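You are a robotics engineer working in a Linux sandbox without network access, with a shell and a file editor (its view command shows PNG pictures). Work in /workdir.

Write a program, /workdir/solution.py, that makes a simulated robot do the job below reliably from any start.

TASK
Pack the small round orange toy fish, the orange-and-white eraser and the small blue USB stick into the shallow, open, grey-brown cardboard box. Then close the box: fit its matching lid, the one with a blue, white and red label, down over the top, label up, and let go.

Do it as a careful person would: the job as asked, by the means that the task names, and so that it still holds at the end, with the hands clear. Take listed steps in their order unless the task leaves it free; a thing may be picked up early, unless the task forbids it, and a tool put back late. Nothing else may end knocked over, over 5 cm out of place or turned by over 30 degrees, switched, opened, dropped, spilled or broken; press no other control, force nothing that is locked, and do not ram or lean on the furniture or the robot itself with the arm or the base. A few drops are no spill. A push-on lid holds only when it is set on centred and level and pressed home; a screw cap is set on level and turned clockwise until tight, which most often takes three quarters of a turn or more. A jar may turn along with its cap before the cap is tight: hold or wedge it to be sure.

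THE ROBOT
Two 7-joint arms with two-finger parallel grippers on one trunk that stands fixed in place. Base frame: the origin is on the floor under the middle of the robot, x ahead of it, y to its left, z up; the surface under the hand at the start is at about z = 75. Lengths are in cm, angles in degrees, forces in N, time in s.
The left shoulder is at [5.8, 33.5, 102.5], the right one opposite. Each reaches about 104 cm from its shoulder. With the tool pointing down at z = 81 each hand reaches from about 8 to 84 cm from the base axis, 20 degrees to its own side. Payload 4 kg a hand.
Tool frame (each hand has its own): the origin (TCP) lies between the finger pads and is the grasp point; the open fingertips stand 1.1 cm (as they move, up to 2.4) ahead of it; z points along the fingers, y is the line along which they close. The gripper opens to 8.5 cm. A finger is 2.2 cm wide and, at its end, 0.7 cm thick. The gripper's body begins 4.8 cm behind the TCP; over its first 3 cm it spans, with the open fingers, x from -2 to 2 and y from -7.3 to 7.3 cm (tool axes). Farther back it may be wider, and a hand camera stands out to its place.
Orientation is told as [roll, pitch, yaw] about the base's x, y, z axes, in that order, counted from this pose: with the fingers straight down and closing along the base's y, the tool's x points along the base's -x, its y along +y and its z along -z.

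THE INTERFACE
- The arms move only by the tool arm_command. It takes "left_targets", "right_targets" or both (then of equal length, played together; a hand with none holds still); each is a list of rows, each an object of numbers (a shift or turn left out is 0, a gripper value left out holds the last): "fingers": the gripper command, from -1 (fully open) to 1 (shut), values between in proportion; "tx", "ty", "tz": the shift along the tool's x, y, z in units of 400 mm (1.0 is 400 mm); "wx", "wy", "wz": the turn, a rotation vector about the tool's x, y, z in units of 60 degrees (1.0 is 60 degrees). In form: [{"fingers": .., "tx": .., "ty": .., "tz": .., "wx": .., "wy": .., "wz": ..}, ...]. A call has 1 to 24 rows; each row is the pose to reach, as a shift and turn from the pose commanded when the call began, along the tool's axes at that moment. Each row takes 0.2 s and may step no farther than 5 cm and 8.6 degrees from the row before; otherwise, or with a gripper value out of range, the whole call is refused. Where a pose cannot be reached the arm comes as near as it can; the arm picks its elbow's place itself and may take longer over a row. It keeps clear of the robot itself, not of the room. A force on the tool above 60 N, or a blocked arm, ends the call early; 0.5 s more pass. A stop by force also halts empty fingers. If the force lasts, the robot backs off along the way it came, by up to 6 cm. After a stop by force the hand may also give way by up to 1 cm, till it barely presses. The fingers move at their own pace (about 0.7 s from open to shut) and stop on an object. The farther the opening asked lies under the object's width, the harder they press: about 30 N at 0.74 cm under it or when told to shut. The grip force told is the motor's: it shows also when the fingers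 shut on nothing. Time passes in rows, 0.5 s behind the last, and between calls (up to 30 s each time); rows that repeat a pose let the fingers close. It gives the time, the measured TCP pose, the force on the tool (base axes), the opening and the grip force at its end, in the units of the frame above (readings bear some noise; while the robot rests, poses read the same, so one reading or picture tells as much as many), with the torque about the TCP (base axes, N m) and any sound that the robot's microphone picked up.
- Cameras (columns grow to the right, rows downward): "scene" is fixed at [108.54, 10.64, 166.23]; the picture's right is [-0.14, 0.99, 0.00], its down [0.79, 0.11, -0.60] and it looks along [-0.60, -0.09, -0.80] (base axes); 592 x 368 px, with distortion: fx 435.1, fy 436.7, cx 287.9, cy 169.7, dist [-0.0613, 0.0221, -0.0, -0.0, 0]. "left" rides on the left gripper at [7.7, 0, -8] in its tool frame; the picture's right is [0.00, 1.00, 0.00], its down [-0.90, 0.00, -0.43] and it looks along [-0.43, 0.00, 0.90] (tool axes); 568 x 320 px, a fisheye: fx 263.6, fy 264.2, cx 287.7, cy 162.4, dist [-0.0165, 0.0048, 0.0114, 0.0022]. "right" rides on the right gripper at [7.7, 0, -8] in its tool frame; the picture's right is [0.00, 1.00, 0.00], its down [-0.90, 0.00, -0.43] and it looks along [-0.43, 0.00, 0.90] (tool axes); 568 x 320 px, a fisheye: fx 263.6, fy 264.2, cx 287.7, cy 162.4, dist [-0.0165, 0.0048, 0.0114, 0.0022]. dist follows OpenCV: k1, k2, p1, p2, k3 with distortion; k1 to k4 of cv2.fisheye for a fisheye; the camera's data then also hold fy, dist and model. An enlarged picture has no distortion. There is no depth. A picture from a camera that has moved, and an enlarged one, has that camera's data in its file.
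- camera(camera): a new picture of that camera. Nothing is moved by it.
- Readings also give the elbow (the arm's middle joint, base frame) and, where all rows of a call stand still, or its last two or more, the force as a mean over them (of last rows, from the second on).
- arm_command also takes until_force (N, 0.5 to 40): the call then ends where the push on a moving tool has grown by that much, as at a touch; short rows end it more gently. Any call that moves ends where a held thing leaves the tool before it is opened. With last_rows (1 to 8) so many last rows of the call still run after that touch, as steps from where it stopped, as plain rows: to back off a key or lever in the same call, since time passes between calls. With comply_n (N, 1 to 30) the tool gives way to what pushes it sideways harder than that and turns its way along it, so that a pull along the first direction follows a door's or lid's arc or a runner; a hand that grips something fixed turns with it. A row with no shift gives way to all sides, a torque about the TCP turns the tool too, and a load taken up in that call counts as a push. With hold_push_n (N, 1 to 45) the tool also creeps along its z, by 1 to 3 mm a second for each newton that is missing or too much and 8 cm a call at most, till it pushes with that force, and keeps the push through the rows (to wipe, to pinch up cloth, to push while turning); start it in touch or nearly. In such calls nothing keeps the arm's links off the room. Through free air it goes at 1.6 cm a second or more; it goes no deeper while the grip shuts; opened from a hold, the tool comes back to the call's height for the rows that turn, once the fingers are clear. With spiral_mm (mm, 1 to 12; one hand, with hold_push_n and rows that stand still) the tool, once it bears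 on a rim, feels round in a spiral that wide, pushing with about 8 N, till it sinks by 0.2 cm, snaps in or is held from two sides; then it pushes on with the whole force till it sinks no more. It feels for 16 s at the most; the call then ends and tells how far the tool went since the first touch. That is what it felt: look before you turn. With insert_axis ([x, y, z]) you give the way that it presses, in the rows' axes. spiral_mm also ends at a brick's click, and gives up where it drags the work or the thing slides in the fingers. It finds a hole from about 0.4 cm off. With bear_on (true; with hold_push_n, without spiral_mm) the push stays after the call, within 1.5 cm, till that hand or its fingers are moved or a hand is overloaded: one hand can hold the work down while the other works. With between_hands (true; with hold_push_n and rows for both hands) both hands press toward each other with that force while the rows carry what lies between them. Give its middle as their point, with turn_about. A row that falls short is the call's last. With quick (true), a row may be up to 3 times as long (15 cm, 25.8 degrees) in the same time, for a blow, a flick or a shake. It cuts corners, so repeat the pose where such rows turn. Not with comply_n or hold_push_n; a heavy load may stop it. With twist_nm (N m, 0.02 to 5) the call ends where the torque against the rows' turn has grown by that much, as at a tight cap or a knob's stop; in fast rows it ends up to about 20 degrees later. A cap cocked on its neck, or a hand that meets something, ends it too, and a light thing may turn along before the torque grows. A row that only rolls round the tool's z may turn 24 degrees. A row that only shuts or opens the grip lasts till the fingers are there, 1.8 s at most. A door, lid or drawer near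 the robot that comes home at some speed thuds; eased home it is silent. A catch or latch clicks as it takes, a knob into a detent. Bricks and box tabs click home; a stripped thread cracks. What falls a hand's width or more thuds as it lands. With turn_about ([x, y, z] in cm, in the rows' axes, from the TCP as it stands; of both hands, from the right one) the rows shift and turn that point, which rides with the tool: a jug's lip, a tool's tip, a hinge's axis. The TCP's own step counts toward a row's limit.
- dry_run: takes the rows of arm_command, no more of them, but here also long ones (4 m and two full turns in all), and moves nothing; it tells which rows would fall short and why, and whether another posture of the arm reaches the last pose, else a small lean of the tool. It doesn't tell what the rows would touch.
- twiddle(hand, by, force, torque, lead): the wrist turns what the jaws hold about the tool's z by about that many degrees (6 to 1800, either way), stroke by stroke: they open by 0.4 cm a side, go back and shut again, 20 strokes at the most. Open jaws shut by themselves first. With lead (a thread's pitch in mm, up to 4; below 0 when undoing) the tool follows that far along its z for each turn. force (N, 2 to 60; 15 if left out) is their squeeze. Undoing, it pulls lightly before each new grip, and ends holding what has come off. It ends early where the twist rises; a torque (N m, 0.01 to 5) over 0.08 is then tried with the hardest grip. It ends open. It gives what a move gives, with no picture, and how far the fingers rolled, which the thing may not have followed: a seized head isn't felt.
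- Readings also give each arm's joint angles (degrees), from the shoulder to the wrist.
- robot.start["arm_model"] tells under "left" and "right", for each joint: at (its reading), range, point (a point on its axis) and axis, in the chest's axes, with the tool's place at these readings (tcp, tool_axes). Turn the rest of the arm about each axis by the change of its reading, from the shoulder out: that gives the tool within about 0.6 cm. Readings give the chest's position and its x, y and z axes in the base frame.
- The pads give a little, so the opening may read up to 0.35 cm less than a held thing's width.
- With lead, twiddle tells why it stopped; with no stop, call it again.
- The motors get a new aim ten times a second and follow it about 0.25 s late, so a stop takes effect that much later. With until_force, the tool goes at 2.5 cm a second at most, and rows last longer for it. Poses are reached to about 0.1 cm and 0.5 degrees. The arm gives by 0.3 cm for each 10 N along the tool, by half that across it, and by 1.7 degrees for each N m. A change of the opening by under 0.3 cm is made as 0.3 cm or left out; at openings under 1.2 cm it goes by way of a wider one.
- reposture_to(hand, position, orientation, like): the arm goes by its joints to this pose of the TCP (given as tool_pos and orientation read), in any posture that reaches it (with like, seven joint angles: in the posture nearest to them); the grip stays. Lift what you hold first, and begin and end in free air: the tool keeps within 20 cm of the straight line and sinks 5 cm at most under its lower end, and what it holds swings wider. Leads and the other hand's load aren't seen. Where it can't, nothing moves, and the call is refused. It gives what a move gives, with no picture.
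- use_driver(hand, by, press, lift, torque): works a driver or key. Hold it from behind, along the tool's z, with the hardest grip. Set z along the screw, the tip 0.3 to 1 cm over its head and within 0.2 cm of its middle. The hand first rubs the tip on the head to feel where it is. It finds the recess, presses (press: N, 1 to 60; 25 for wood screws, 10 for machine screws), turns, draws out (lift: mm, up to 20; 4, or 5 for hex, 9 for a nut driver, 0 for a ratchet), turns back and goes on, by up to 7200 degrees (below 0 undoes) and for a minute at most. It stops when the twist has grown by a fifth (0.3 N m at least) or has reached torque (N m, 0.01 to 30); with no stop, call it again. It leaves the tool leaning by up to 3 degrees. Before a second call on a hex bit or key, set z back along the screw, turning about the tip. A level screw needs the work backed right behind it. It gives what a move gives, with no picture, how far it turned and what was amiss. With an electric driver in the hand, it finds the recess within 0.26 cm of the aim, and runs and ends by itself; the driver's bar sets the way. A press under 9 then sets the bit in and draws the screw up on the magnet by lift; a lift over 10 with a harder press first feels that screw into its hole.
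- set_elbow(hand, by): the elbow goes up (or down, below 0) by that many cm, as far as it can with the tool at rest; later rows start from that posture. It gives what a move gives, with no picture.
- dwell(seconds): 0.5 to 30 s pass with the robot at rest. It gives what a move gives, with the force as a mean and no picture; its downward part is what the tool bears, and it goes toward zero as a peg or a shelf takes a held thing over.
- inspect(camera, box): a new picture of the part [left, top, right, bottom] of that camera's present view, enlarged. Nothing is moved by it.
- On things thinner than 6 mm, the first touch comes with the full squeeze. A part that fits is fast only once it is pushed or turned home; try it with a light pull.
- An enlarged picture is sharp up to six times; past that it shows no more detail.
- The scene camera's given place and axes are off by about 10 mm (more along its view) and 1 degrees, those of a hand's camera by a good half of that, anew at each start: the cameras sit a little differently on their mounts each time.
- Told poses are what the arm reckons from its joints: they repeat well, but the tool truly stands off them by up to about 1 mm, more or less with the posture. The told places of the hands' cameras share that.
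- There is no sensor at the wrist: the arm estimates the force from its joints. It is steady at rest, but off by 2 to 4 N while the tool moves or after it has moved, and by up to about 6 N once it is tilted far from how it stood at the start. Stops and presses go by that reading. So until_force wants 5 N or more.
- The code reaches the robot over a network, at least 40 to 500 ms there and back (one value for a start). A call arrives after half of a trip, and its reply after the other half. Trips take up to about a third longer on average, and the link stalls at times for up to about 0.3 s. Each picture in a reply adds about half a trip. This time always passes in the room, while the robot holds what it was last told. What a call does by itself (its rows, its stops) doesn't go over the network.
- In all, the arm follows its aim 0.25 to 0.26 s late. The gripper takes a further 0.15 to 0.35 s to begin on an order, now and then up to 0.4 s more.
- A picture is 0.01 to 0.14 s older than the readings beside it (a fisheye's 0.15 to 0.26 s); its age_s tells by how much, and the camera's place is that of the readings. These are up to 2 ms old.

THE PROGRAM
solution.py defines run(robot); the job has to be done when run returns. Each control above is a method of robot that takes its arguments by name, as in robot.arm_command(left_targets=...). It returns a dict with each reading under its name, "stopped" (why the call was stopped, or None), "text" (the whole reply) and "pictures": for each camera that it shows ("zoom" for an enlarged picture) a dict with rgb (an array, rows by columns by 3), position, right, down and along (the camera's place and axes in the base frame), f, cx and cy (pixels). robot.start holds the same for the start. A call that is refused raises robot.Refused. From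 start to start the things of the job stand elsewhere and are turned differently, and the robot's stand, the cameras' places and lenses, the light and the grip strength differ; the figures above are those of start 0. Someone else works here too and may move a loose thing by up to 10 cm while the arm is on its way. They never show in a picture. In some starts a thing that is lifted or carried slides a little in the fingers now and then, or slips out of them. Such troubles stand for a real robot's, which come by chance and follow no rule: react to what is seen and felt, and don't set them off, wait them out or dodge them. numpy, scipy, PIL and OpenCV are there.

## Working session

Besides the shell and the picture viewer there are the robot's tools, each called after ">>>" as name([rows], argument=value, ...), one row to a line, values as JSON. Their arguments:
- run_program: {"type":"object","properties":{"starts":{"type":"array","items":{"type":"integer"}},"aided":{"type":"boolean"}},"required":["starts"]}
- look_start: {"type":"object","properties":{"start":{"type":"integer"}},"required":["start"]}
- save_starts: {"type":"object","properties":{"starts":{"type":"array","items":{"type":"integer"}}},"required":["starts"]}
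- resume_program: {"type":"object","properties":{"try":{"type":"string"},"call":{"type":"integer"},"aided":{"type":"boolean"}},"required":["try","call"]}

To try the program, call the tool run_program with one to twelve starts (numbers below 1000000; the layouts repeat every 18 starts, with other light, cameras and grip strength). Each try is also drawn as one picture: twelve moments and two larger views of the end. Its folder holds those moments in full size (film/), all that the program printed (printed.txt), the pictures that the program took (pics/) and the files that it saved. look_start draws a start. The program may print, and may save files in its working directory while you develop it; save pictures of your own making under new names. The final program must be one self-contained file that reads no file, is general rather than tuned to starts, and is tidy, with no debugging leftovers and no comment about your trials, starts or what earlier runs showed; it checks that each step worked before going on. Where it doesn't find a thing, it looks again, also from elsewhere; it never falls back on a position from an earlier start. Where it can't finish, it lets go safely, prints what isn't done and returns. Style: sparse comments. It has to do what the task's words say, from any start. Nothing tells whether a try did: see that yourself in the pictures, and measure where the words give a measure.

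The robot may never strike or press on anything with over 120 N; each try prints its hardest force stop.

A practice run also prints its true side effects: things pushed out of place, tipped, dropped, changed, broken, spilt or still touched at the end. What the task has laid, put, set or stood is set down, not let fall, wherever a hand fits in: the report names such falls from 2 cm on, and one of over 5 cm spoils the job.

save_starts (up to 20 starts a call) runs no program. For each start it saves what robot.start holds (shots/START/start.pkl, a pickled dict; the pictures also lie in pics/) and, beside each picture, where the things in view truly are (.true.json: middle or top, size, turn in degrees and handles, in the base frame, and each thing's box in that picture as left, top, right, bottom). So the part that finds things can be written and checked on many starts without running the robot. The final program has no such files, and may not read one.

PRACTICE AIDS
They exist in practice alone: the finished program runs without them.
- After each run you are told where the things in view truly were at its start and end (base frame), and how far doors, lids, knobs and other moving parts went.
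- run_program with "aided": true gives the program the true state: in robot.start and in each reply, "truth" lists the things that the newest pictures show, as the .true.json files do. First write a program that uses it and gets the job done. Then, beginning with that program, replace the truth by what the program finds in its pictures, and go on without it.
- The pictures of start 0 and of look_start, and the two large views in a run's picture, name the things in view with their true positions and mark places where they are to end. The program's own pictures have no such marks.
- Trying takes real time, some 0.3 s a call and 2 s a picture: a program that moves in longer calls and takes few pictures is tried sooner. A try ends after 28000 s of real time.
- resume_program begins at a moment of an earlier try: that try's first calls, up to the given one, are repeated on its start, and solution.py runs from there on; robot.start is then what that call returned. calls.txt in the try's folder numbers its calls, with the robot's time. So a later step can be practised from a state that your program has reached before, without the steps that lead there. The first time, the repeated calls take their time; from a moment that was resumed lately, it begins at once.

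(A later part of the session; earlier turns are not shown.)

```bash
cd /workdir && ls runs | tail -20 && wc -l src/*.py && cat src/a_head.py src/b_view.py
```

```text
002_start0
003_start0
004_start6
005_start8
007_start0
008_start0
009_start1
009_start2
009_start3
009_start4
009_start5
009_start6
010_start0
  116 src/a_head.py
   85 src/b_view.py
  260 src/c_find.py
  160 src/d_arms.py
  181 src/e_plan.py
  169 src/f_eyes.py
   98 src/g_pack.py
   60 src/g_zhold.py
  167 src/h_close.py
 1296 total
"""Pack the toy fish, the eraser and the USB stick into the box, then close it with its lid.

The lid is wider than a gripper opens, so it is carried between the open fingers of both hands.
Lengths are in cm, angles in degrees, positions in the base frame.
"""
from dataclasses import dataclass
from itertools import product

import cv2
import numpy as np
from scipy import ndimage
from scipy.optimize import least_squares
from scipy.spatial.transform import Rotation

TABLE = 75.0
BOX = np.array([18.2, 12.2, 3.8])
LID = np.array([19.0, 13.0, 1.9])
CARD = 0.25
BOX_FLOOR = 0.35
SEATED = TABLE + BOX[2] + CARD - LID[2]
AREA = (28.0, 92.0, -82.0, 62.0)

SIDE = {"left": 1, "right": -1}
UP = np.array([0.0, 0.0, 1.0])
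TOOL_DOWN = np.diag([-1.0, 1.0, -1.0])
CAMERA_AT = np.array([7.7, 0.0, -8.0])
OPEN = 8.5


class GiveUp(Exception):
    pass


def turn(vector):
    return Rotation.from_rotvec(vector, degrees=True).as_matrix()


def turn_of(matrix):
    return Rotation.from_matrix(matrix).as_rotvec(degrees=True)


def spin(yaw):
    return turn([0.0, 0.0, yaw])


def heading(vector):
    return float(np.degrees(np.arctan2(vector[1], vector[0])))


def wrap(angle, period=360.0):
    return (angle + period / 2) % period - period / 2


def at(xy, z):
    return np.array([xy[0], xy[1], z], float)


def level_unit(vector):
    return at(vector, 0.0) / np.hypot(vector[0], vector[1])


def apart(a, b):
    return float(np.hypot(a[0] - b[0], a[1] - b[1]))


@dataclass
class Pose:
    p: np.ndarray
    R: np.ndarray

    def __call__(self, points):
        return np.asarray(points, float) @ self.R.T + self.p

    def __matmul__(self, other):
        return Pose(self(other.p), self.R @ other.R)

    def inverse(self):
        return Pose(-self.R.T @ self.p, self.R.T)

    def shifted(self, by):
        return Pose(self.p + by, self.R)

    def nudged(self, six):
        return self @ Pose(np.asarray(six[:3], float), turn(six[3:]))

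    def turned(self, angle):
        return self.nudged([0, 0, 0, 0, 0, angle])

    @property
    def yaw(self):
        """The heading of x; for a tool, which points down, that of -x."""
        return heading(self.R[:, 0] * np.sign(self.R[2, 2]))

    @property
    def tilt(self):
        return float(np.degrees(np.arccos(min(1.0, abs(self.R[2, 2])))))


def rim_points(size, z=0.0):
    edge = np.linspace(-0.5, 0.5, 11)
    return np.array([(*xy, 0) for t in edge for side in (-0.5, 0.5) for xy in ((t, side), (side, t))]) * size + z * UP


def tip_ahead(width):
    """How far the fingertips stand ahead of the TCP at this opening."""
    return float(np.interp(width, [0, 2.6, 3.8, 5.1, 6.4, 8.5], [2.4, 2.38, 2.28, 2.08, 1.8, 1.1]))


def finger_outline(width, side):
    """Points on one finger, in the tool frame, from its tip up to the knuckle."""
    tip, points = tip_ahead(width), []
    for back, half, thick in ((0, 1.1, 0.7), (2.0, 1.2, 1.4), (3.8, 1.4, 2.3), (5.3, 2.0, 3.1)):
        points += [(x, side * (width / 2 + y), tip - back) for x in (-half, 0, half) for y in (0, thick)]
    return np.array(points)


class Grid:
    """A level raster over the table: rows run along x, columns along y."""

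    def __init__(self, x0, x1, y0, y1, step):
        self.origin, self.step = np.array([x0, y0], float), step
        self.xy = np.stack(np.meshgrid(np.arange(x0, x1, step), np.arange(y0, y1, step), indexing="ij"), -1)
        self.shape = self.xy.shape[:2]

    @classmethod
    def around(cls, centre, half, step):
        return cls(centre[0] - half, centre[0] + half, centre[1] - half, centre[1] + half, step)

    def lookup(self, image, points, outside=0.0):
        index = (np.asarray(points)[..., :2] - self.origin) / self.step
        return ndimage.map_coordinates(image, np.moveaxis(index, -1, 0), order=1, cval=outside)

    def disc(self, radius):
        size = 2 * int(round(radius / self.step)) + 1
        return cv2.getStructuringElement(cv2.MORPH_ELLIPSE, (size, size))

    def covered(self, pose, size, margin=0.0):
        local = (self.xy - pose.p[:2]) @ spin(pose.yaw)[:2, :2]
        return (np.abs(local) <= size[:2] / 2 + margin).all(-1)


class View:
    """A picture with its camera model. Colours are scaled so that the table top is white."""

    def __init__(self, picture, camera, mounts, tool=None, width=OPEN):
        self.camera, self.mounts, self.lens = camera, mounts, picture
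        axes = np.column_stack([picture[key] for key in ("right", "down", "along")])
        self.told = Pose(np.array(picture["position"], float), Rotation.from_matrix(axes).as_matrix())
        rgb = picture["rgb"].astype(np.float32)
        self.usable = np.ones(rgb.shape[:2], np.uint8)
        if picture.get("model") == "fisheye":
            rows, columns = np.indices(rgb.shape[:2])
            self.usable[np.hypot(columns - picture["cx"], rows - picture["cy"]) > 1.04 * picture["f"]] = 0
        if tool is not None:
            for side in (1, -1):
                knuckles = [(x, side * y, -5.5) for x in (-2.5, 2.5) for y in (0, 7.5)]
                finger = finger_outline(width, side)
                for part in (finger, np.vstack([finger[-6:], knuckles])):
                    self.hide(tool(part), 14)
            if width < OPEN - 0.5:
                self.hide(tool(list(product((-4.2, 4.2), (-width / 2, width / 2), (0.0, 3.5)))), 4)
        self.rgb = rgb
        samples, seen = self.from_above(Grid(*AREA, 1.0), TABLE)
        samples = samples[seen] if seen.sum() > 50 else rgb.reshape(-1, 3)
        level = samples.min(1)
        self.rgb = rgb / np.maximum(np.median(samples[level >= np.percentile(level, 65)], 0), 1.0)
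        self.value = cv2.GaussianBlur(self.rgb, (0, 0), 0.7).max(2)

    def pose(self, mount=None):
        return self.told.nudged(self.mounts[self.camera] if mount is None else mount)

    def project(self, points, mount=None):
        lens, local = self.lens, self.pose(mount).inverse()(points)
        depth = np.maximum(local[..., 2], 1e-3)
        radius = np.maximum(np.hypot(local[..., 0], local[..., 1]), 1e-9)
        if lens.get("model") == "fisheye":
            angle, terms = np.arctan2(radius, depth), lens["dist"]
        else:
            angle, terms = np.minimum(radius / depth, 2.0), lens.get("dist", [0, 0])[:2]
        scale = angle * (1 + sum(k * angle ** (2 * i + 2) for i, k in enumerate(terms))) / radius
        focal = [lens["f"], lens.get("fy", lens["f"])]
        return local[..., :2] * scale[..., None] * focal + [lens["cx"], lens["cy"]]

    def hide(self, points, margin):
        outline = cv2.convexHull(self.project(points).round().astype(np.int32))
        cv2.fillConvexPoly(self.usable, outline, 0)
        cv2.polylines(self.usable, [outline], True, 0, 2 * margin + 1)

    @staticmethod
    def sample(image, pixels):
        return cv2.remap(image, pixels.astype(np.float32), None, cv2.INTER_LINEAR)

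    def sees(self, pixels):
        return self.sample(self.usable.astype(np.float32), pixels) > 0.99

    def from_above(self, grid, z):
        """The picture laid onto the level plane at z, and where it shows that plane."""
        pixels = self.project(np.dstack([grid.xy, np.full(grid.shape, z)]))
        return self.sample(self.rgb, pixels), self.sees(pixels)
```

```bash
cd /workdir && cat src/c_find.py
```

```text
@dataclass(frozen=True)
class Item:
    name: str
    hue: float
    patch: tuple  # length and width of the coloured part
    patch_height: float
    tail: float  # length of the rest, at one end of the coloured part
    gap: float  # under the fingertips when it is gripped

    @property
    def room(self):
        return np.array([self.patch[0] + 2 * self.tail, self.patch[1]])


FISH = Item("toy fish", 18.5, (2.6, 2.3), 2.0, 0.6, 0.9)
ERASER = Item("eraser", 24.0, (4.0, 2.25), 1.1, 2.2, 0.15)
STICK = Item("USB stick", 218.0, (4.0, 1.8), 0.7, 1.2, 0.15)
ITEMS = (FISH, ERASER, STICK)
LABEL_HUE = 201.0
LABEL_AT = np.array([5.035, 2.02])
LABEL = np.array([6.05, 4.05])


@dataclass
class Sighting:
    """The middle of an item's coloured part, with x toward its tail."""

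    pose: Pose
    misfit: float

    @property
    def p(self):
        return self.pose.p


def coloured(rgb, hue, spread, saturation, value):
    hsv = cv2.cvtColor(rgb, cv2.COLOR_RGB2HSV)
    return (np.abs(wrap(hsv[..., 0] - hue)) < spread) & (hsv[..., 1] > saturation) & (hsv[..., 2] > value)


def bare(rgb):
    """Where the table top shows, lit or shaded."""
    low, high = rgb.min(-1), rgb.max(-1)
    return (low > 0.48) & (high - low < 0.22 * high)


def tail_first(view, item, pose):
    """The pose turned toward the end at which the three edges of a pale tail show."""
    start, half, z = item.patch[0] / 2, item.patch[1] / 2, item.patch_height
    steps, spots = np.linspace(-0.45, 0.25, 8), np.linspace(0.15, 0.9, 6)
    edges = [[[(start + u * item.tail, side * (half + d), z) for d in steps] for u in spots] for side in (1, -1)]
    edges.append([[(start + item.tail + d, (2 * u - 1) * half, z) for d in steps] for u in spots])

    def sharpness(end):
        return sum(np.abs(np.diff(view.sample(view.value, view.project(end(edge))).mean(0))).max() ** 0.5 for edge in edges)

    return max([pose, pose.turned(180)], key=sharpness)


def item_patches(view, item, grid, boxed):
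    """Sightings of the item's coloured part; boxed marks the cells that lie in the box."""
    rgb, seen = view.from_above(grid, TABLE + item.patch_height)
    mask = coloured(rgb, item.hue, 12, 0.48, np.where(boxed, 0.14, 0.25)) & seen
    mask = cv2.morphologyEx(mask.astype(np.uint8), cv2.MORPH_CLOSE, grid.disc(0.25))
    labels, _ = ndimage.label(ndimage.binary_fill_holes(mask))
    hsv, table, found = cv2.cvtColor(rgb, cv2.COLOR_RGB2HSV), bare(rgb) | boxed, []
    for index in np.flatnonzero(np.bincount(labels.ravel())[1:] * grid.step**2 > 1.2) + 1:
        blob = labels == index
        corners = cv2.boxPoints(cv2.minAreaRect(grid.xy[blob].astype(np.float32)))
        along, across = sorted((corners[1] - corners[0], corners[2] - corners[1]), key=np.linalg.norm)[::-1]
        size = np.array([np.linalg.norm(along), np.linalg.norm(across)]) + grid.step / 2
        if size[0] > 7.0:
            continue
        away = ndimage.distance_transform_edt(~blob) * grid.step
        ring = table[(away > 0.8) & (away < 1.8) & seen]
        hue, saturation, _ = np.median(hsv[blob], 0)
        misfit = (
            abs(wrap(hue - item.hue)) / 4
            + max(0.0, 0.62 - saturation) / 0.08
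            + abs(np.log(size[0] / item.patch[0])) / 0.3
            + abs(np.log(size[1] / item.patch[1])) / 0.6
            + max(0.0, 0.55 - ring.sum() / max(ring.size, 1)) / 0.15
            + 2.0 * (not seen[away < 0.25].all())
        )
        if item is FISH:
            depth = ndimage.distance_transform_edt(blob)
            centre = grid.xy[depth > 0.8 * depth.max()].mean(0)
            spokes = grid.xy[blob] - centre
            pose = Pose(at(centre, TABLE), spin(heading(spokes[np.argmax(np.hypot(*spokes.T))])))
        else:
            pose = tail_first(view, item, Pose(at(corners.mean(0), TABLE), spin(heading(along))))
        found.append(Sighting(pose, float(misfit)))
    return found


def find_items(view, grid, box, limit):
    """For each item its sightings, the likeliest first. A patch counts only for the item that it fits best."""
    boxed = np.zeros(grid.shape, bool) if box is None else grid.covered(box, BOX, 0.5)
    found = {item: item_patches(view, item, grid, boxed) for item in ITEMS}
    rivals = sum(found.values(), [])

    def fits_best(seen):
        return seen.misfit <= min([limit] + [rival.misfit for rival in rivals if apart(rival.p, seen.p) < 1.3])

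    return {item: sorted(filter(fits_best, found[item]), key=lambda seen: seen.misfit) for item in ITEMS}


def outline_kernel(size, yaw, step, band=1.2):
    grid = Grid.around((step / 2, step / 2), step * (int(13.5 / step) + 0.5), step)
    local = np.abs(grid.xy @ spin(yaw)[:2, :2])
    outside = (local - size[:2] / 2).max(-1)
    kernel = np.where(np.abs(outside) < band, np.clip(outside / step, -1, 1), 0)
    plus, minus = np.maximum(kernel, 0), np.maximum(-kernel, 0)
    return (plus / plus.sum() - minus / minus.sum()).astype(np.float32), (outside < -0.5).astype(np.float32)


def find_rectangles(view, size, floor=TABLE):
    """Rough poses of the box or, known by its label, the lid, as (score, pose)."""
    grid, labelled = Grid(*AREA, 0.5), size is LID
    (low, low_seen), (top, top_seen) = (view.from_above(grid, floor + z) for z in (0, size[2]))
    # The block's footprint is what looks dark both on the plane of its foot and on that of its top.
    light = np.log(np.clip(np.maximum(low.min(2), top.min(2)), 0.3, 0.8) / 0.3) / np.log(0.8 / 0.3)
    light = np.where(low_seen & top_seen, light, 0.5).astype(np.float32)
    blue = (coloured(top, LABEL_HUE, 8, 0.33, 0.3) & top_seen).astype(np.float32)
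    yaws, scores = np.arange(0, 180, 5), []
    for yaw in yaws:
        edge, inside = outline_kernel(size, yaw, grid.step)
        label = np.minimum(cv2.filter2D(blue, -1, inside, borderType=cv2.BORDER_CONSTANT) * grid.step**2 / 6, 1)
        pale = cv2.filter2D(light, -1, inside / inside.sum())
        scores.append(cv2.filter2D(light, -1, edge) - 0.3 * pale - 0.5 * (1 - label if labelled else label))
    best, which, found = np.max(scores, 0), np.argmax(scores, 0), []
    for _ in range(3):
        cell = np.unravel_index(np.argmax(best), grid.shape)
        pose = Pose(at(grid.xy[cell], floor), spin(yaws[which[cell]]))
        if labelled and np.sum((grid.xy - pose.p[:2])[grid.covered(pose, size) & (blue > 0)] @ pose.R[:2, 0]) < 0:
            pose = pose.turned(180)
        found.append((float(best[cell]), pose))
        best[np.hypot(*(grid.xy - pose.p[:2]).T).T < 7] = -9
    return [entry for entry in found if entry[0] > 0.2]


def outline_points(size):
    """Points on the block's edges, top and foot, with their outward way and the worth of a rising and a falling step."""
    inner = (LABEL_AT, LABEL / 2, size[2], (0.0, 1.0)) if size is LID else ((0, 0), size / 2 - CARD, size[2], (0.5, 0.25))
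    parts = []
    for centre, half, foot, worth in (((0, 0), size / 2, 0.0, (1.0, 0.7)), inner):
        for axis, sign in product((0, 1), (1, -1)):
            outward = sign * np.eye(3)[axis]
            for along in np.arange(0.6 - half[1 - axis], half[1 - axis] - 0.59, 0.4):
                spot = half[axis] * outward[:2] + along * np.eye(2)[1 - axis] + centre
                parts.append((at(spot, size[2]), at(spot, foot), outward, worth))
    return [np.array(column) for column in zip(*parts)]


class Edges:
    """The steps in brightness found on short lines across the block's expected edges."""

    STEP = 0.25

    def __init__(self, view, pose, mount, size, reach):
        top, foot, outward, worth = outline_points(size)
        pixels = view.project(pose(top), mount)
        tangent = (view.project(pose(top + 0.1 * np.cross(UP, outward)), mount) - pixels) / 0.1
        scale = np.linalg.norm(tangent, axis=1, keepdims=True)
        normal = np.column_stack([tangent[:, 1], -tangent[:, 0]]) / np.maximum(scale, 1e-6)
        normal *= np.sign(np.sum(normal * (view.project(pose(top + 0.1 * outward), mount) - pixels), 1))[:, None]
        self.view, self.points, self.pixels, self.normal = view, np.array([top, foot]), pixels, normal
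        self.pixels = pixels = pixels + self.shifts(pose, mount).max(0)[:, None] * normal
        span = np.ceil(reach * np.median(scale)) + 5
        self.offsets = np.arange(-span, span + 0.1, self.STEP)
        lines = pixels[:, None] + self.offsets[:, None] * normal[:, None]
        profile = np.mean([view.sample(view.value, lines + u * tangent[:, None]) for u in np.linspace(-0.4, 0.4, 7)], 0)
        slope = ndimage.gaussian_filter1d(profile, 0.6 / self.STEP, order=1, mode="nearest") / self.STEP
        contrast = np.abs(slope) / (profile + 0.1)
        strength = contrast**2 / (contrast**2 + 0.025**2) * np.minimum(0.6 + 2 * contrast, 1.0)
        peak = (np.abs(slope) == ndimage.maximum_filter1d(np.abs(slope), 5)) & view.sees(lines)
        self.steps = peak * strength * np.where(slope > 0, worth[:, :1], worth[:, 1:])
        self.worth = worth.max(1) * view.sees(pixels[None])[0]

    def shifts(self, pose, mount=None):
        """Where top and foot cross the lines at this pose. The outer of the two is the one that shows."""
        return np.sum((self.view.project(pose(self.points), mount) - self.pixels) * self.normal, -1)

    def gains(self, start, moved):
        """The shifts for whole steps, from the poses and mounts a tenth of each step away from start."""
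        return 10 * (np.array([self.shifts(*state) for state in moved]) - self.shifts(*start))

    def support(self, shifts, blur):
        """For each row of shifts, how much edge lies under the points."""
        response = ndimage.gaussian_filter1d(self.steps, blur / self.STEP) * blur / self.STEP * np.sqrt(2 * np.pi)
        index = np.clip(((shifts - self.offsets[0]) / self.STEP + 0.5).astype(int), 0, len(self.offsets) - 1)
        return response[np.arange(len(self.pixels)), index].sum(-1)

    def match(self, blur):
        """The step nearest to each point, as its offset and its weight."""
        near = self.steps * np.exp(-0.5 * (self.offsets / blur) ** 2)
        return self.offsets[near.argmax(1)], near.max(1)


def search(score, size):
    """Where score is highest, sought by ever narrower sampling around a unit normal guess."""
    random, best = np.random.default_rng(0), np.zeros((40, size))
    for index, blur in enumerate(np.geomspace(3.5, 0.8, 4 + size)):
        trials = random.choice(best, 2500) + random.multivariate_normal(np.zeros(size), 0.4 * np.cov(best.T), 2500)
        fresh = random.random(trials.shape) < (0.5 / size if index else 1.0)
        trials = np.vstack([np.where(fresh, 1.2 * random.normal(size=trials.shape), trials), best])
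        best = trials[np.argsort(np.sum(trials**2, 1) - score(trials, blur))[:40]]
    return best[0]


@dataclass
class Fit:
    pose: Pose
    mount: np.ndarray
    shares: np.ndarray  # for each view, how much of the outline was found
    slack: float

    @property
    def good(self):
        return self.shares.mean() > 0.33 and self.slack < 0.15


# How far a guess may be off: along x, y and z in cm, and about them in degrees.
ROUGH = (0.7, 0.7, 0.0, 0.0, 0.0, 3.0)
KNOWN = (0.15, 0.15, 0.0, 0.0, 0.0, 0.7)
HELD = (0.25, 0.25, 0.25, 1.2, 1.2, 0.7)
ASKEW = (0.9, 0.9, 0.9, 5.0, 4.0, 3.0)
MOUNT = (0.45, 0.45, 0.8, 0.5, 0.5, 0.4)


def fit_block(views, guess, size, spread=ROUGH, calibrate=False):
    """Fit the block's pose to its edges in the views; with calibrate, also the mount of their camera."""
    scales = np.concatenate([spread, np.multiply(MOUNT, calibrate)])
    basis = np.diag(scales)[scales > 0]

    def unpack(x):
        return guess.nudged(x @ basis[:, :6]), x @ basis[:, 6:] if calibrate else None

    def score(trials, blur):
        return sum(edge.support((base + np.tensordot(trials, gain, 1)).max(1), blur) for edge, base, gain in models)

    def residuals(x):
        errors = [(edge.shifts(*unpack(x)).max(0) - offset) * weight**0.5 for edge, (offset, weight) in zip(edges, matches)]
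        return np.concatenate(errors + [0.8 * x])

    edges = [Edges(view, guess, None, size, 2.5 * max(spread[:3]) + 0.2 * max(spread[3:]) + calibrate) for view in views]
    models = [(edge, edge.shifts(guess), edge.gains(unpack(np.zeros(len(basis))), map(unpack, 0.1 * np.eye(len(basis))))) for edge in edges]
    x = search(score, len(basis))
    for blur in (1.3, 1.0, 0.8):
        edges = [Edges(view, *unpack(x), size, 0.0) for view in views]
        matches = [edge.match(blur) for edge in edges]
        x = least_squares(residuals, x, loss="soft_l1", f_scale=0.7).x
    pose, mount = unpack(x)
    shares = np.array([weight.sum() / max(edge.worth.sum(), 20.0) for edge, (_, weight) in zip(edges, matches)])
    # slack: how far the block could shift or turn on the table unnoticed, in cm at its corners
    moved = [(pose.nudged(move), mount) for move in np.diag([0.1, 0.1, 0, 0, 0, 0.5])[[0, 1, 5]]]
    gains = [edge.gains((pose, mount), moved)[:, 0] * weight for edge, (_, weight) in zip(edges, matches)]
    return Fit(pose, mount, shares, 1 / max(np.linalg.svd(np.hstack(gains), compute_uv=False)[-1], 0.01))
```

```bash
cd /workdir && cat src/d_arms.py src/e_plan.py
```

```text
WRIST_BACK = 31.0
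EASY_STRETCH, FULL_STRETCH = 68.0, 72.0
CLEAR_Z = TABLE + 10.0


def tool_turn(yaw, lean=0.0):
    """Fingers down; a lean tips them toward the camera's side and so raises the camera."""
    return spin(yaw) @ turn([0.0, lean, 0.0]) @ TOOL_DOWN


def finger_command(width):
    return float(np.clip(1 - 2 * width / OPEN, -1, 1))


def between(start, end, step, angle_step, around=0.0):
    """Poses on the straight way to end, with the yaw kept within 180 degrees of around."""
    flip = TOOL_DOWN if start.R[2, 2] < 0 else np.eye(3)
    yaws = [around + wrap(pose.yaw - around) for pose in (start, end)]
    tilts = [turn_of(spin(-yaw) @ pose.R @ flip) for yaw, pose in zip(yaws, (start, end))]
    angle = np.linalg.norm(tilts[1] - tilts[0] + (yaws[1] - yaws[0]) * UP)
    count = int(max(1, np.ceil(np.linalg.norm(end.p - start.p) / step), np.ceil(angle / angle_step)))
    return [
        Pose(
            start.p + u * (end.p - start.p),
            spin(yaws[0] + u * (yaws[1] - yaws[0])) @ turn(tilts[0] + u * (tilts[1] - tilts[0])) @ flip,
        )
        for u in np.arange(1, count + 1) / count
    ]


class Arms:
    """Moves the hands to poses in the base frame and keeps track of what was commanded."""

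    def __init__(self, robot):
        self.robot, self.reading, self.gripping = robot, robot.start, set()
        self.aim = {hand: self.pose(hand) for hand in SIDE}
        chest, model = np.array(robot.start["chest position"]), robot.start["arm_model"]
        self.shoulder = {hand: chest + model[hand]["point"][1] for hand in SIDE}

    def pose(self, hand):
        angles = Rotation.from_euler("xyz", self.reading[f"{hand}_orientation"], degrees=True)
        return Pose(np.array(self.reading[f"{hand}_tool_pos"], float), angles.as_matrix() @ TOOL_DOWN)

    def width(self, hand):
        return self.reading[f"{hand}_width"]

    def stretch(self, hand, p, R=TOOL_DOWN):
        return np.linalg.norm(p - WRIST_BACK * R[:, 2] - self.shoulder[hand], axis=-1)

    def wrist_roll(self, hand, p, yaw):
        """The yaw counted from where the last joint ends, in the direction in which it is free."""
        return (SIDE[hand] * (yaw - heading(p - self.shoulder[hand]))) % 360

    def yaw_for_roll(self, hand, p, roll):
        return heading(p - self.shoulder[hand]) + SIDE[hand] * roll

    def drawn_in(self, hand, pose):
        while self.stretch(hand, pose.p, pose.R) > FULL_STRETCH - 1:
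            pose = pose.shifted(0.5 * level_unit(self.shoulder[hand] - pose.p))
        return pose

    def rows(self, paths, width=None):
        fingers = {} if width is None else {"fingers": finger_command(width)}
        targets = {}
        for hand, path in paths.items():
            steps = [self.aim[hand].inverse() @ pose for pose in path]
            values = [np.concatenate([step.p / 40, turn_of(step.R) / 60]).tolist() for step in steps]
            targets[f"{hand}_targets"] = [dict(zip(("tx", "ty", "tz", "wx", "wy", "wz"), v), **fingers) for v in values]
        return targets

    def reachable(self, paths):
        return "fall short" not in self.robot.dry_run(**self.rows(paths))["text"]

    def follow(self, paths, width=None, **options):
        """Play the paths together; False if the robot stopped on the way."""
        for first in range(0, len(next(iter(paths.values()))), 24):
            part = {hand: path[first : first + 24] for hand, path in paths.items()}
            give = {hand: self.pose(hand).inverse() @ self.aim[hand] for hand in part}
            self.reading = self.robot.arm_command(**self.rows(part, width), **options)
            if self.reading["stopped"]:
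                self.aim.update({hand: self.pose(hand) @ give[hand] if len(part) > 1 else self.pose(hand) for hand in part})
                return False
            self.aim.update({hand: path[-1] for hand, path in part.items()})
        return True

    def move_both(self, targets, step, rest=0, **options):
        """Move both hands straight to their targets in the same time."""
        count = max(len(self.path(hand, [target], step)) for hand, target in targets.items())
        parts, paths = [*np.arange(1, count + 1) / count] + [1.0] * rest, {}
        for hand, target in targets.items():
            start = self.aim[hand]
            swing = turn_of(start.R.T @ target.R)
            paths[hand] = [Pose(start.p + u * (target.p - start.p), start.R @ turn(u * swing)) for u in parts]
        return self.follow(paths, **options)

    def path(self, hand, targets, step=4.5):
        path = [self.aim[hand]]
        for target in targets:
            path += between(path[-1], target, step, 8.0, 120.0 * SIDE[hand])
        return path[1:]

    def move(self, hand, *targets, step=4.5, rest=0, width=None, **options):
        path = self.path(hand, targets, step)
        return self.follow({hand: path + path[-1:] * rest}, width, **options)

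    def shut(self, hand):
        self.gripping.add(hand)
        self.follow({hand: [self.aim[hand]] * 2}, 0.0)

    def release(self, hand, width):
        self.gripping.discard(hand)
        self.follow({hand: [self.aim[hand]] * 2}, width)

    def holds(self, hand):
        return hand in self.gripping and self.width(hand) > 0.5

    def arrived(self, hand):
        """In free air the hand comes to rest where it was sent; if not, its reading is the better base."""
        for wait in (False, True):
            if wait:
                self.follow({hand: [self.aim[hand]]})
            error = self.pose(hand).inverse() @ self.aim[hand]
            if np.linalg.norm(error.p) < 0.25 and np.linalg.norm(turn_of(error.R)) < 1.2:
                return True
        self.aim[hand] = self.pose(hand)
        return False

    def travel(self, hand, target):
        """Go to the target through the free air over the things on the table."""
        for attempt in range(3):
            now = self.aim[hand]
            rise = [now.shifted((CLEAR_Z - now.p[2]) * UP)] if now.p[2] < CLEAR_Z - 1 else []
            if attempt == 2 and not rise:
                self.reposture(hand, self.drawn_in(hand, target.shifted(6 * UP)))
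            self.move(hand, *rise, target, rest=2, width=None if self.holds(hand) else OPEN)
            if self.arrived(hand):
                return True
        return False

    def reposture(self, hand, target):
        angles = Rotation.from_matrix(target.R @ TOOL_DOWN).as_euler("xyz", degrees=True)
        try:
            self.reading = self.robot.reposture_to(hand=hand, position=target.p.tolist(), orientation=angles.tolist())
        except self.robot.Refused:
            return
        self.aim[hand] = self.pose(hand)

    def park(self, hand):
        side = SIDE[hand]
        target = Pose(np.array([32.0, 50.0 * side, TABLE + 25]), tool_turn(90.0 * side))
        if apart(self.aim[hand].p, target.p) > 2:
            self.travel(hand, target)

    def nearer_hand(self, spot):
        return min(SIDE, key=lambda hand: apart(spot, self.shoulder[hand]))

    def make_room_for(self, hand):
        self.park("right" if hand == "left" else "left")


CLASP_LEAN = 22.0
CLASP_HEIGHT = 1.2
CLASP_GAP = 1.2
SQUEEZE = 0.55
WOBBLE = 1.2
CARRY_Z = TABLE + 5.2


class Clutter:
    """Distances to whatever stands on the table, and to the table's edge."""

    def __init__(self, views, grid, ignored):
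        self.grid = grid
        free = np.zeros(grid.shape, bool)
        for view in views:
            rgb, seen = view.from_above(grid, TABLE)
            free |= bare(rgb) & seen
        free = cv2.morphologyEx(free.astype(np.uint8), cv2.MORPH_OPEN, grid.disc(0.5))
        labels, _ = ndimage.label(free)
        wide = free * (np.bincount(labels.ravel())[labels] * grid.step**2 > 100)
        table = np.zeros(grid.shape, np.uint8)
        if wide.any():
            cv2.fillConvexPoly(table, cv2.convexHull(cv2.findNonZero(wide)), 1)
        self.inland = ndimage.distance_transform_edt(table) * grid.step
        self.taken = ndimage.binary_opening((self.inland > 0.8) & (free == 0) & ~ignored, np.ones((2, 2)))

    def distances(self, extra=False):
        taken = self.taken | extra
        if not taken.any():
            return np.full(self.grid.shape, 99.0)
        return (ndimage.distance_transform_edt(~taken) - ndimage.distance_transform_edt(taken)) * self.grid.step


def both_fingers(width):
    return np.vstack([finger_outline(width, side) for side in (1, -1)])


def strain(stretch):
    return np.where(stretch > FULL_STRETCH, np.inf, 0.15 * np.maximum(stretch - EASY_STRETCH, 0) ** 2)


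def tool_over(spot, yaw, lean, width, gap):
    """The tool with its fingertips' middle over the spot, and their lowest corner gap above it."""
    R = tool_turn(yaw, lean)
    tip = spot + (gap + 1.1 * np.sin(np.radians(lean))) * UP
    return Pose(tip - tip_ahead(width) * R[:, 2], R)


@dataclass
class Grasp:
    tool: Pose
    opening: float
    room: np.ndarray  # that the item takes along the tool's x and y


def plan_pick(arms, hand, item, seen, clutter, box, blocked):
    """A grasp with room for the fingers: across the item or, in a tight spot, along it."""
    if item is FISH:
        ways = [(twist, 0.0, item.room, abs(twist) / 40) for twist in range(-60, 61, 20)]
    else:
        ways = [(twist, shift, item.room, abs(twist) / 15 + abs(shift)) for twist in (-8, 0, 8) for shift in (-1, 0, 1)]
        ways.append((90, item.tail / 2, np.array([item.patch[1], item.patch[0] + item.tail]), 2.5))
    grid, options = clutter.grid, []
    free = clutter.distances(grid.covered(box, BOX))
    for (twist, shift, room, cost), flip, lean in product(ways, (0, 180), (0, 12, 24)):
        tool = tool_over(seen.pose([shift, 0, 0]), seen.pose.yaw + flip + twist, lean, room[1], item.gap)
        roll = arms.wrist_roll(hand, tool.p, tool.yaw)
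        clearance = grid.lookup(free, tool(both_fingers(room[1] + 1.2)), 9.0).min()
        cost += 3 * max(0.0, 1.0 - clearance) + lean / 8 + roll / 400 + strain(arms.stretch(hand, tool.p, tool.R))
        cost += sum(5 for other in blocked if apart(other.p, tool.p) < 2.5 and abs(wrap(other.yaw - tool.yaw, 180)) < 25)
        if 5 < roll < 250 and np.isfinite(cost):
            options.append((cost, Grasp(tool, min(OPEN, room[1] + np.clip(0.8 + clearance, 1.2, 2.4)), room)))
    return min(options, key=lambda option: option[0])[1] if options else None


def plan_place(arms, hand, item, grasp, box, packed):
    """A free place on the box's floor, toward one end, where the fingers fit between the walls."""
    length, width = grasp.room
    spots = Grid(-7, 7.1, -3.5, 3.6, 0.5).xy.reshape(-1, 2)
    held = product(np.linspace(-0.5, 0.5, 7) * length, np.linspace(-0.5, 0.5, 5) * width, [tip_ahead(width)])
    body = np.vstack([both_fingers(width + 1.0), list(held)])
    others = [
        box.inverse()(seen.pose([along, 0, 0]))[:2]
        for other, seen in packed.items()
        for along in np.linspace(-1, 1, 7) * (other.room[0] / 2 - 1.3)
    ]
    best = (np.inf, None)
    for roll, lean in product(range(10, 250, 10), (0, 12, 24, 32)):
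        tool = tool_over(np.zeros(3), arms.yaw_for_roll(hand, box.p, roll), lean, width, item.gap - 0.05)
        points = tool(body)
        points = spots[:, None] + (points[points[:, 2] < BOX[2] + 0.6] @ box.R)[:, :2]
        clearance = (BOX[:2] / 2 - CARD - np.abs(points)).min((1, 2))
        if others:
            clearance = np.minimum(clearance, np.linalg.norm(points[:, :, None] - others, axis=-1).min((1, 2)) - 1.4)
        places = box(np.column_stack([spots, np.full(len(spots), BOX_FLOOR)])) + tool.p
        turning = abs(roll - arms.wrist_roll(hand, box.p, arms.aim[hand].yaw))
        cost = 6 * np.maximum(0.9 - clearance, 0) - 0.25 * np.abs(spots[:, 0]) + turning / 200
        cost = cost + abs(lean - grasp.tool.tilt) / 8 + strain(arms.stretch(hand, places + 7 * UP, tool.R))
        if cost.min() < best[0]:
            best = (cost.min(), Pose(places[cost.argmin()], tool.R))
    return best[1]


def clasp_frame(block, axis):
    """The block's frame, turned so that its long (0) or short (1) axis points to the left hand."""
    quarter = axis if abs(wrap(block.yaw + 90 * axis - 100)) <= 90 else axis + 2
    return block.turned(90 * quarter)


def clasp(frame, axis, gap):
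    """Both hands, leaning outward, with their open fingertips gap cm off opposite sides of the lid."""
    hands = {}
    for hand, side in SIDE.items():
        R = tool_turn(90 - 90 * side, CLASP_LEAN)
        contact = np.array([side * (LID[axis] / 2 + gap), 0.0, CLASP_HEIGHT])
        hands[hand] = frame @ Pose(contact - R @ [1.1, 0.0, tip_ahead(OPEN)], R)
    return hands


def clasp_cost(arms, block, axis, shifts, grid, room, least):
    """How awkward the two-handed hold is with the block shifted by each of shifts."""
    frame = clasp_frame(block, axis)
    cost, clearance = ((wrap(frame.yaw - 100)) / 55) ** 4, np.inf
    for hand, tool in clasp(frame, axis, CLASP_GAP).items():
        fingers = tool(both_fingers(OPEN))
        clearance = np.minimum(clearance, grid.lookup(room, fingers + shifts[:, None], 0.0).min(1))
        cost = cost + strain(arms.stretch(hand, tool.p + shifts + 6 * UP, tool.R))
        cost = cost + 20 * (not 10 < arms.wrist_roll(hand, tool.p + shifts.mean(0), tool.yaw) < 300)
    return np.where(clearance < least, np.inf, cost + 0.6 * np.clip(2.0 - clearance, 0, 3))


def slide_is_clear(poses, grid, room):
    """The lid keeps its distance from other things, or at least comes no nearer than it was."""
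    rim = rim_points(LID)
    least = min(1.0, grid.lookup(room, poses[0](rim)).min() - 0.3)
    for start, end in zip(poses, poses[1:]):
        turning = abs(wrap(end.yaw - start.yaw)) > 1
        points = [pose(rim) for pose in between(start, end, 2.0, 8.0, start.yaw)]
        if grid.lookup(room, points).min() < (max(least, 0.4) + WOBBLE if turning else least):
            return False
    return True


def plan_lid(arms, lid, box, clutter, barred):
    """Choose the axis to hold the lid by, and the poses to slide it through first, if any."""
    grid, still = clutter.grid, np.zeros((1, 3))
    room = clutter.distances(grid.covered(box, BOX))
    at_box = [clasp_cost(arms, box, axis, still, grid, clutter.distances(), -99)[0] + 30 * barred.count(axis) for axis in (0, 1)]
    on_table = lid.p[2] == TABLE
    options = [
        (at_box[axis] + clasp_cost(arms, lid, axis, still, grid, room, least)[0] + extra, axis, None)
        for axis, (least, extra) in product((0, 1), ((0.6, 0), (-99, 20)))
    ]
    shifts = Grid(-20, 20.1, -24, 36.1, 2.0).xy.reshape(-1, 2)
    shifts = np.column_stack([shifts, np.zeros(len(shifts))])
    shifts = shifts[grid.lookup(clutter.inland, lid.p + shifts) > 7.5]
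    for axis, angle in product((0, 1), range(-105, 106, 15)):
        if on_table and len(shifts):
            turned = lid.turned(angle)
            cost = at_box[axis] + clasp_cost(arms, turned, axis, shifts, grid, room, 1.5)
            cost += 2.0 + np.linalg.norm(shifts, axis=1) / 10 + abs(angle) / 40 + 0.5 * (angle != 0)
            options += [(cost[i], axis, turned.shifted(shifts[i])) for i in np.flatnonzero(np.isfinite(cost))]
    for cost, axis, goal in sorted(options, key=lambda option: option[0]):
        if not np.isfinite(cost):
            break
        if goal is None:
            return axis, []
        for corner in (Pose(goal.p, lid.R), Pose(lid.p, goal.R)):
            if slide_is_clear([lid, corner, goal], grid, room):
                return axis, [corner, goal]
    return None, []


def hooked(rim, axis, corner, offset, rise):
    """The lid with one inner corner at an offset from the box's corner, sloping up by rise along both sides."""
    lid, box = ((size[[axis, 1 - axis]] / 2) for size in (LID, BOX))
    slope = np.degrees(rise / (2 * lid)) * corner
    R = turn([-slope[1], slope[0], 0.0])
    return rim @ Pose(at(corner * (box + offset[:2]), offset[2]) - R @ at(corner * (lid - CARD), 0.0), R)
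```

```bash
cd /workdir && cat src/f_eyes.py src/g_pack.py
```

```text
class Eyes:
    """Takes the pictures and keeps what is known about where things are."""

    def __init__(self, robot, arms):
        self.robot, self.arms = robot, arms
        self.mounts = {camera: np.zeros(6) for camera in ("scene", *SIDE)}
        self.calibrated = set()
        self.box = self.lid = self.last_view = None
        self.spots, self.packed = {}, {}

    def view(self, camera, picture=None):
        if picture is None:
            picture = self.robot.camera(camera=camera)["pictures"][camera]
        if camera == "scene":
            return View(picture, camera, self.mounts)
        self.last_view = View(picture, camera, self.mounts, self.arms.pose(camera), self.arms.width(camera))
        return self.last_view

    def look(self, hand, spot, height=27.0, rolls=range(20, 201, 15), across=None, aside=0.0):
        """A picture of the spot from the hand's camera: from above, or aslant where the arm is too short."""
        arms, options, spot = self.arms, [], at(spot, TABLE)
        now = arms.wrist_roll(hand, spot, arms.aim[hand].yaw)
        hinge = np.cross(level_unit(spot - arms.shoulder[hand]), UP)
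        for roll, slant in product(rolls, range(0, 41, 5)):
            yaw = arms.yaw_for_roll(hand, spot, roll)
            R = tool_turn(yaw, 10.0)
            upright = Pose(spin(yaw) @ [-0.08 * height, aside, height] - R @ CAMERA_AT, R)
            pose = arms.drawn_in(hand, wanted := Pose(spot, turn(slant * hinge)) @ upright)
            cost = slant / 6 + abs(roll - now) / 50 + 2 * apart(pose.p, wanted.p) + 5 * max(0.0, CLEAR_Z - pose.p[2])
            options.append((cost + (0 if across is None else 2 * np.cos(np.radians(yaw - across)) ** 2), pose))
        arms.make_room_for(hand)
        arms.travel(hand, min(options, key=lambda option: option[0])[1])
        return self.view(hand)

    def search(self):
        """Sets of fresh pictures, each from another place."""
        yield [self.view(camera) for camera in self.mounts]
        for hand, x, y in (("left", 54, 22), ("right", 54, -12), ("right", 54, -48), ("left", 48, -4), ("left", 70, 36)):
            yield [self.look(hand, (x, y), 38.0, [20]), self.view("scene")]

    def get_bearings(self):
        views = [self.view(camera, picture) for camera, picture in self.robot.start["pictures"].items()]
        for item in ITEMS:
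            self.spots[item] = next(iter(self.likely_spots(views, item)), None)
        self.box, self.lid = (next(iter(self.likely_blocks(views, size)), None) for size in (BOX, LID))
        self.find_lid()
        self.check_box("left")

    def likely_blocks(self, views, size):
        found = [entry for view in views for entry in find_rectangles(view, size)]
        found.sort(key=lambda entry: -entry[0] - sum(score**2 for score, pose in found if apart(pose.p, entry[1].p) < 6))
        poses = [pose for _, pose in found]
        return [pose for i, pose in enumerate(poses) if all(apart(pose.p, other.p) > 8 for other in poses[:i])]

    def likely_spots(self, views, item):
        found = [seen for view in views for seen in self.sight(view, Grid(*AREA, 0.2), 3.5)[item]]
        spots = [seen.p for seen in sorted(found, key=lambda seen: seen.misfit)]
        return [spot for i, spot in enumerate(spots) if all(apart(spot, other) > 5 for other in spots[:i])]

    def find_lid(self):
        self.lid = self.locate(LID, self.lid, "right")

    def find_box(self, hand):
        self.box = self.locate(BOX, self.box, hand)

    def locate(self, size, guess, hand):
        """The pose of the box or the lid, measured from close by."""
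        pose = guess and self.measure(size, guess, hand)
        for views in () if pose else self.search():
            for rough in self.likely_blocks(views, size)[:2]:
                pose = pose or self.measure(size, rough, hand)
            if pose:
                break
        if not pose:
            raise GiveUp(f"the {'lid' if size is LID else 'box'} can't be found")
        return pose

    def measure(self, size, guess, hand):
        for _ in range(3):
            view = self.look(hand, guess.p, 27.0 + guess.p[2] - TABLE, across=guess.yaw)
            floors = (TABLE, SEATED + 1) if size is LID and hand in self.calibrated else (TABLE,)
            roughs = [pose for floor in floors for _, pose in find_rectangles(view, size, floor)[:2]]
            roughs = [pose for pose in roughs if apart(pose.p, guess.p) < 18]
            if roughs and hand not in self.calibrated:
                if apart(roughs[0].p, guess.p) < 5 and not self.calibrate(hand, size, roughs[0]):
                    continue
            elif hand in self.calibrated:
                fits = [fit_block([view], pose, size, ASKEW if size is LID else ROUGH) for pose in [guess] + roughs]
                fit = max(fits, key=lambda fit: fit.good * fit.shares[0])
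                if fit.good and apart(fit.pose.p, guess.p) < 5:
                    return self.settled(fit.pose, [view]) if size is LID else fit.pose
                roughs = [fit.pose] if fit.good else roughs
            if not roughs:
                return None
            guess = roughs[0]
        return None

    def calibrate(self, hand, size, pose):
        """Find how the camera really sits on the hand, from views of one block at three yaws."""
        stations = [(20, 4.0), (105, -4.0), (190, 0.0)]
        if self.arms.wrist_roll(hand, pose.p, self.arms.aim[hand].yaw) > 105:
            stations.reverse()
        views = [self.look(hand, pose.p, rolls=[roll], aside=aside) for roll, aside in stations]
        fit = fit_block(views, pose, size, calibrate=True)
        if fit.good and fit.shares.min() > 0.33 and np.abs(fit.mount / MOUNT).max() < 4:
            self.mounts[hand] = fit.mount
            self.calibrated.add(hand)
        return hand in self.calibrated

    @staticmethod
    def settled(lid, views):
        """The lid's pose, made level if it lies on the table."""
        if abs(lid.p[2] - TABLE) > 0.5 or lid.tilt > 3:
            return lid
        return fit_block(views, Pose(at(lid.p, TABLE), spin(lid.yaw)), LID, KNOWN).pose

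    def lid_unmoved(self, hands):
        """Whether these hands' cameras show the lid where it was; its pose is refined if so."""
        views = [self.view(hand) for hand in hands]
        fit = fit_block(views, self.lid, LID, HELD)
        if fit.good:
            self.lid = self.settled(fit.pose, views)
        return fit.good

    def box_unmoved(self, hand):
        return fit_block([self.view(hand)], self.box, BOX, KNOWN).shares[0] > 0.35

    def in_box(self, spot):
        return bool((np.abs(self.box.inverse()(spot)[:2]) < BOX[:2] / 2 - 0.5).all())

    def sight(self, view, grid, limit=3.0):
        found = find_items(view, grid, self.box, limit)
        label = None if self.lid is None else self.lid(at(LABEL_AT, LID[2]))
        return {item: [seen for seen in found[item] if label is None or apart(seen.p, label) > 3] for item in ITEMS}

    def check_box(self, hand):
        """Measure the box anew and note which things lie in it."""
        self.find_box(hand)
        found = self.sight(self.last_view, Grid.around(self.box.p, 13, 0.1))
        self.packed = {item: seen for item in ITEMS for seen in found[item][::-1] if self.in_box(seen.p)}
        self.spots.update({item: seen.p for item, seen in self.packed.items()})

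    def hand_for(self, spot):
        """The hand that best reaches both the spot and the box."""

        def effort(hand):
            there, box = (self.arms.stretch(hand, at(p, TABLE + 8)) - EASY_STRETCH for p in (spot, self.box.p))
            return 4 * max(there, 0) + max(box, 0) + apart(self.arms.aim[hand].p, spot) / 100

        return min(SIDE, key=effort)

    def item_near(self, item, spot):
        for _ in range(2):
            found = self.sight(self.look(self.hand_for(spot), spot, 23.0), Grid.around(spot, 16, 0.1))[item]
            if not found or apart(found[0].p, spot) < 5:
                break
            spot = found[0].p
        return found[0] if found else None

    def find_item(self, item):
        seen = self.spots[item] is not None and self.item_near(item, self.spots[item])
        for views in () if seen else self.search():
            for spot in self.likely_spots(views, item)[:2]:
                seen = seen or self.item_near(item, spot)
            if seen:
                break
        return seen or None


class Packer:
    """Puts the small things into the box, one hand at a time."""

    def __init__(self, arms, eyes):
        self.arms, self.eyes = arms, eyes
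        self.blocked = []

    def pack(self, item):
        arms, eyes = self.arms, self.eyes
        for _ in range(6):
            seen = eyes.find_item(item)
            if seen is None:
                return
            eyes.spots[item] = seen.p
            if eyes.in_box(seen.p):
                eyes.packed[item] = seen
                return
            hand = eyes.last_view.camera
            grasp = self.pick(hand, item, seen)
            if grasp is None:
                continue
            try:
                self.place(hand, item, grasp)
            finally:
                if arms.holds(hand):
                    self.set_down(hand, grasp.tool, np.inf)
            eyes.check_box(hand)
            if item in eyes.packed:
                return

    def pick(self, hand, item, seen):
        """Grip the item after a last look from just above it; gives the grasp if it holds."""
        arms, eyes = self.arms, self.eyes
        views = [eyes.last_view]
        for _ in range(3):
            grid = Grid.around(seen.p, 14, 0.2)
            clutter = Clutter(views, grid, grid.covered(seen.pose, item.room, 0.7))
            grasp = plan_pick(arms, hand, item, seen, clutter, eyes.box, self.blocked)
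            if grasp is None:
                return None
            above = arms.drawn_in(hand, grasp.tool.shifted(7 * UP))
            if len(views) > 1 and apart(above.p, arms.aim[hand].p) < 1.5 and abs(wrap(above.yaw - arms.aim[hand].yaw)) < 25:
                break
            if not arms.travel(hand, above):
                self.blocked.append(grasp.tool)
                return None
            views = [views[-1], eyes.view(hand)]
            found = eyes.sight(views[-1], Grid.around(seen.p, 12, 0.08))[item]
            if not found or apart(found[0].p, seen.p) > 2:
                return None
            seen = found[0]
        arms.move(hand, above, rest=2, width=grasp.opening)
        touched = not arms.move(hand, grasp.tool, step=1.0, until_force=7)
        if arms.pose(hand).p[2] < grasp.tool.p[2] + 0.4:
            if touched:
                arms.move(hand, arms.aim[hand].shifted(0.15 * UP))
            arms.shut(hand)
            if 0.6 * grasp.room[1] < arms.width(hand) < grasp.room[1] + 1.0:
                return grasp
            arms.release(hand, grasp.opening)
        self.blocked.append(grasp.tool)
        arms.move(hand, above)
        return None

    def place(self, hand, item, grasp):
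        """Carry the item to the box and set it down there, unless it slips out on the way."""
        arms, eyes = self.arms, self.eyes
        arms.move(hand, arms.drawn_in(hand, arms.aim[hand].shifted(6.3 * UP)), step=2.0)
        for _ in range(4):
            tool = plan_place(arms, hand, item, grasp, eyes.box, eyes.packed)
            if tool is None:
                raise GiveUp("the box is out of reach")
            droop = 0.5 * grasp.room[0] * np.sin(np.radians(abs(tool.tilt - grasp.tool.tilt)))
            if arms.holds(hand):
                arms.move(hand, tool.shifted((6.0 + droop) * UP), step=3.0, rest=2)
            eyes.spots[item] = arms.pose(hand).p
            if not arms.holds(hand):
                return
            if arms.arrived(hand) and eyes.box_unmoved(hand) and self.set_down(hand, tool, 2.0):
                return
            eyes.check_box(hand)
            eyes.packed.pop(item, None)
        raise GiveUp(f"the {item.name} can't be set down in the box")

    def set_down(self, hand, tool, leeway):
        """Lower the hand until the item touches, and let go if that is within leeway of the expected height."""
        arms = self.arms
        if apart(arms.aim[hand].p, tool.p) > 0.5:
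            arms.travel(hand, arms.drawn_in(hand, tool.shifted(7 * UP)))
        above = arms.aim[hand]
        arms.move(hand, tool, step=1.0, until_force=6)
        down = not arms.holds(hand) or arms.pose(hand).p[2] < tool.p[2] + leeway
        if down:
            arms.release(hand, min(OPEN, arms.width(hand) + 1.0))
        arms.move(hand, above, step=2.0)
        return down
```

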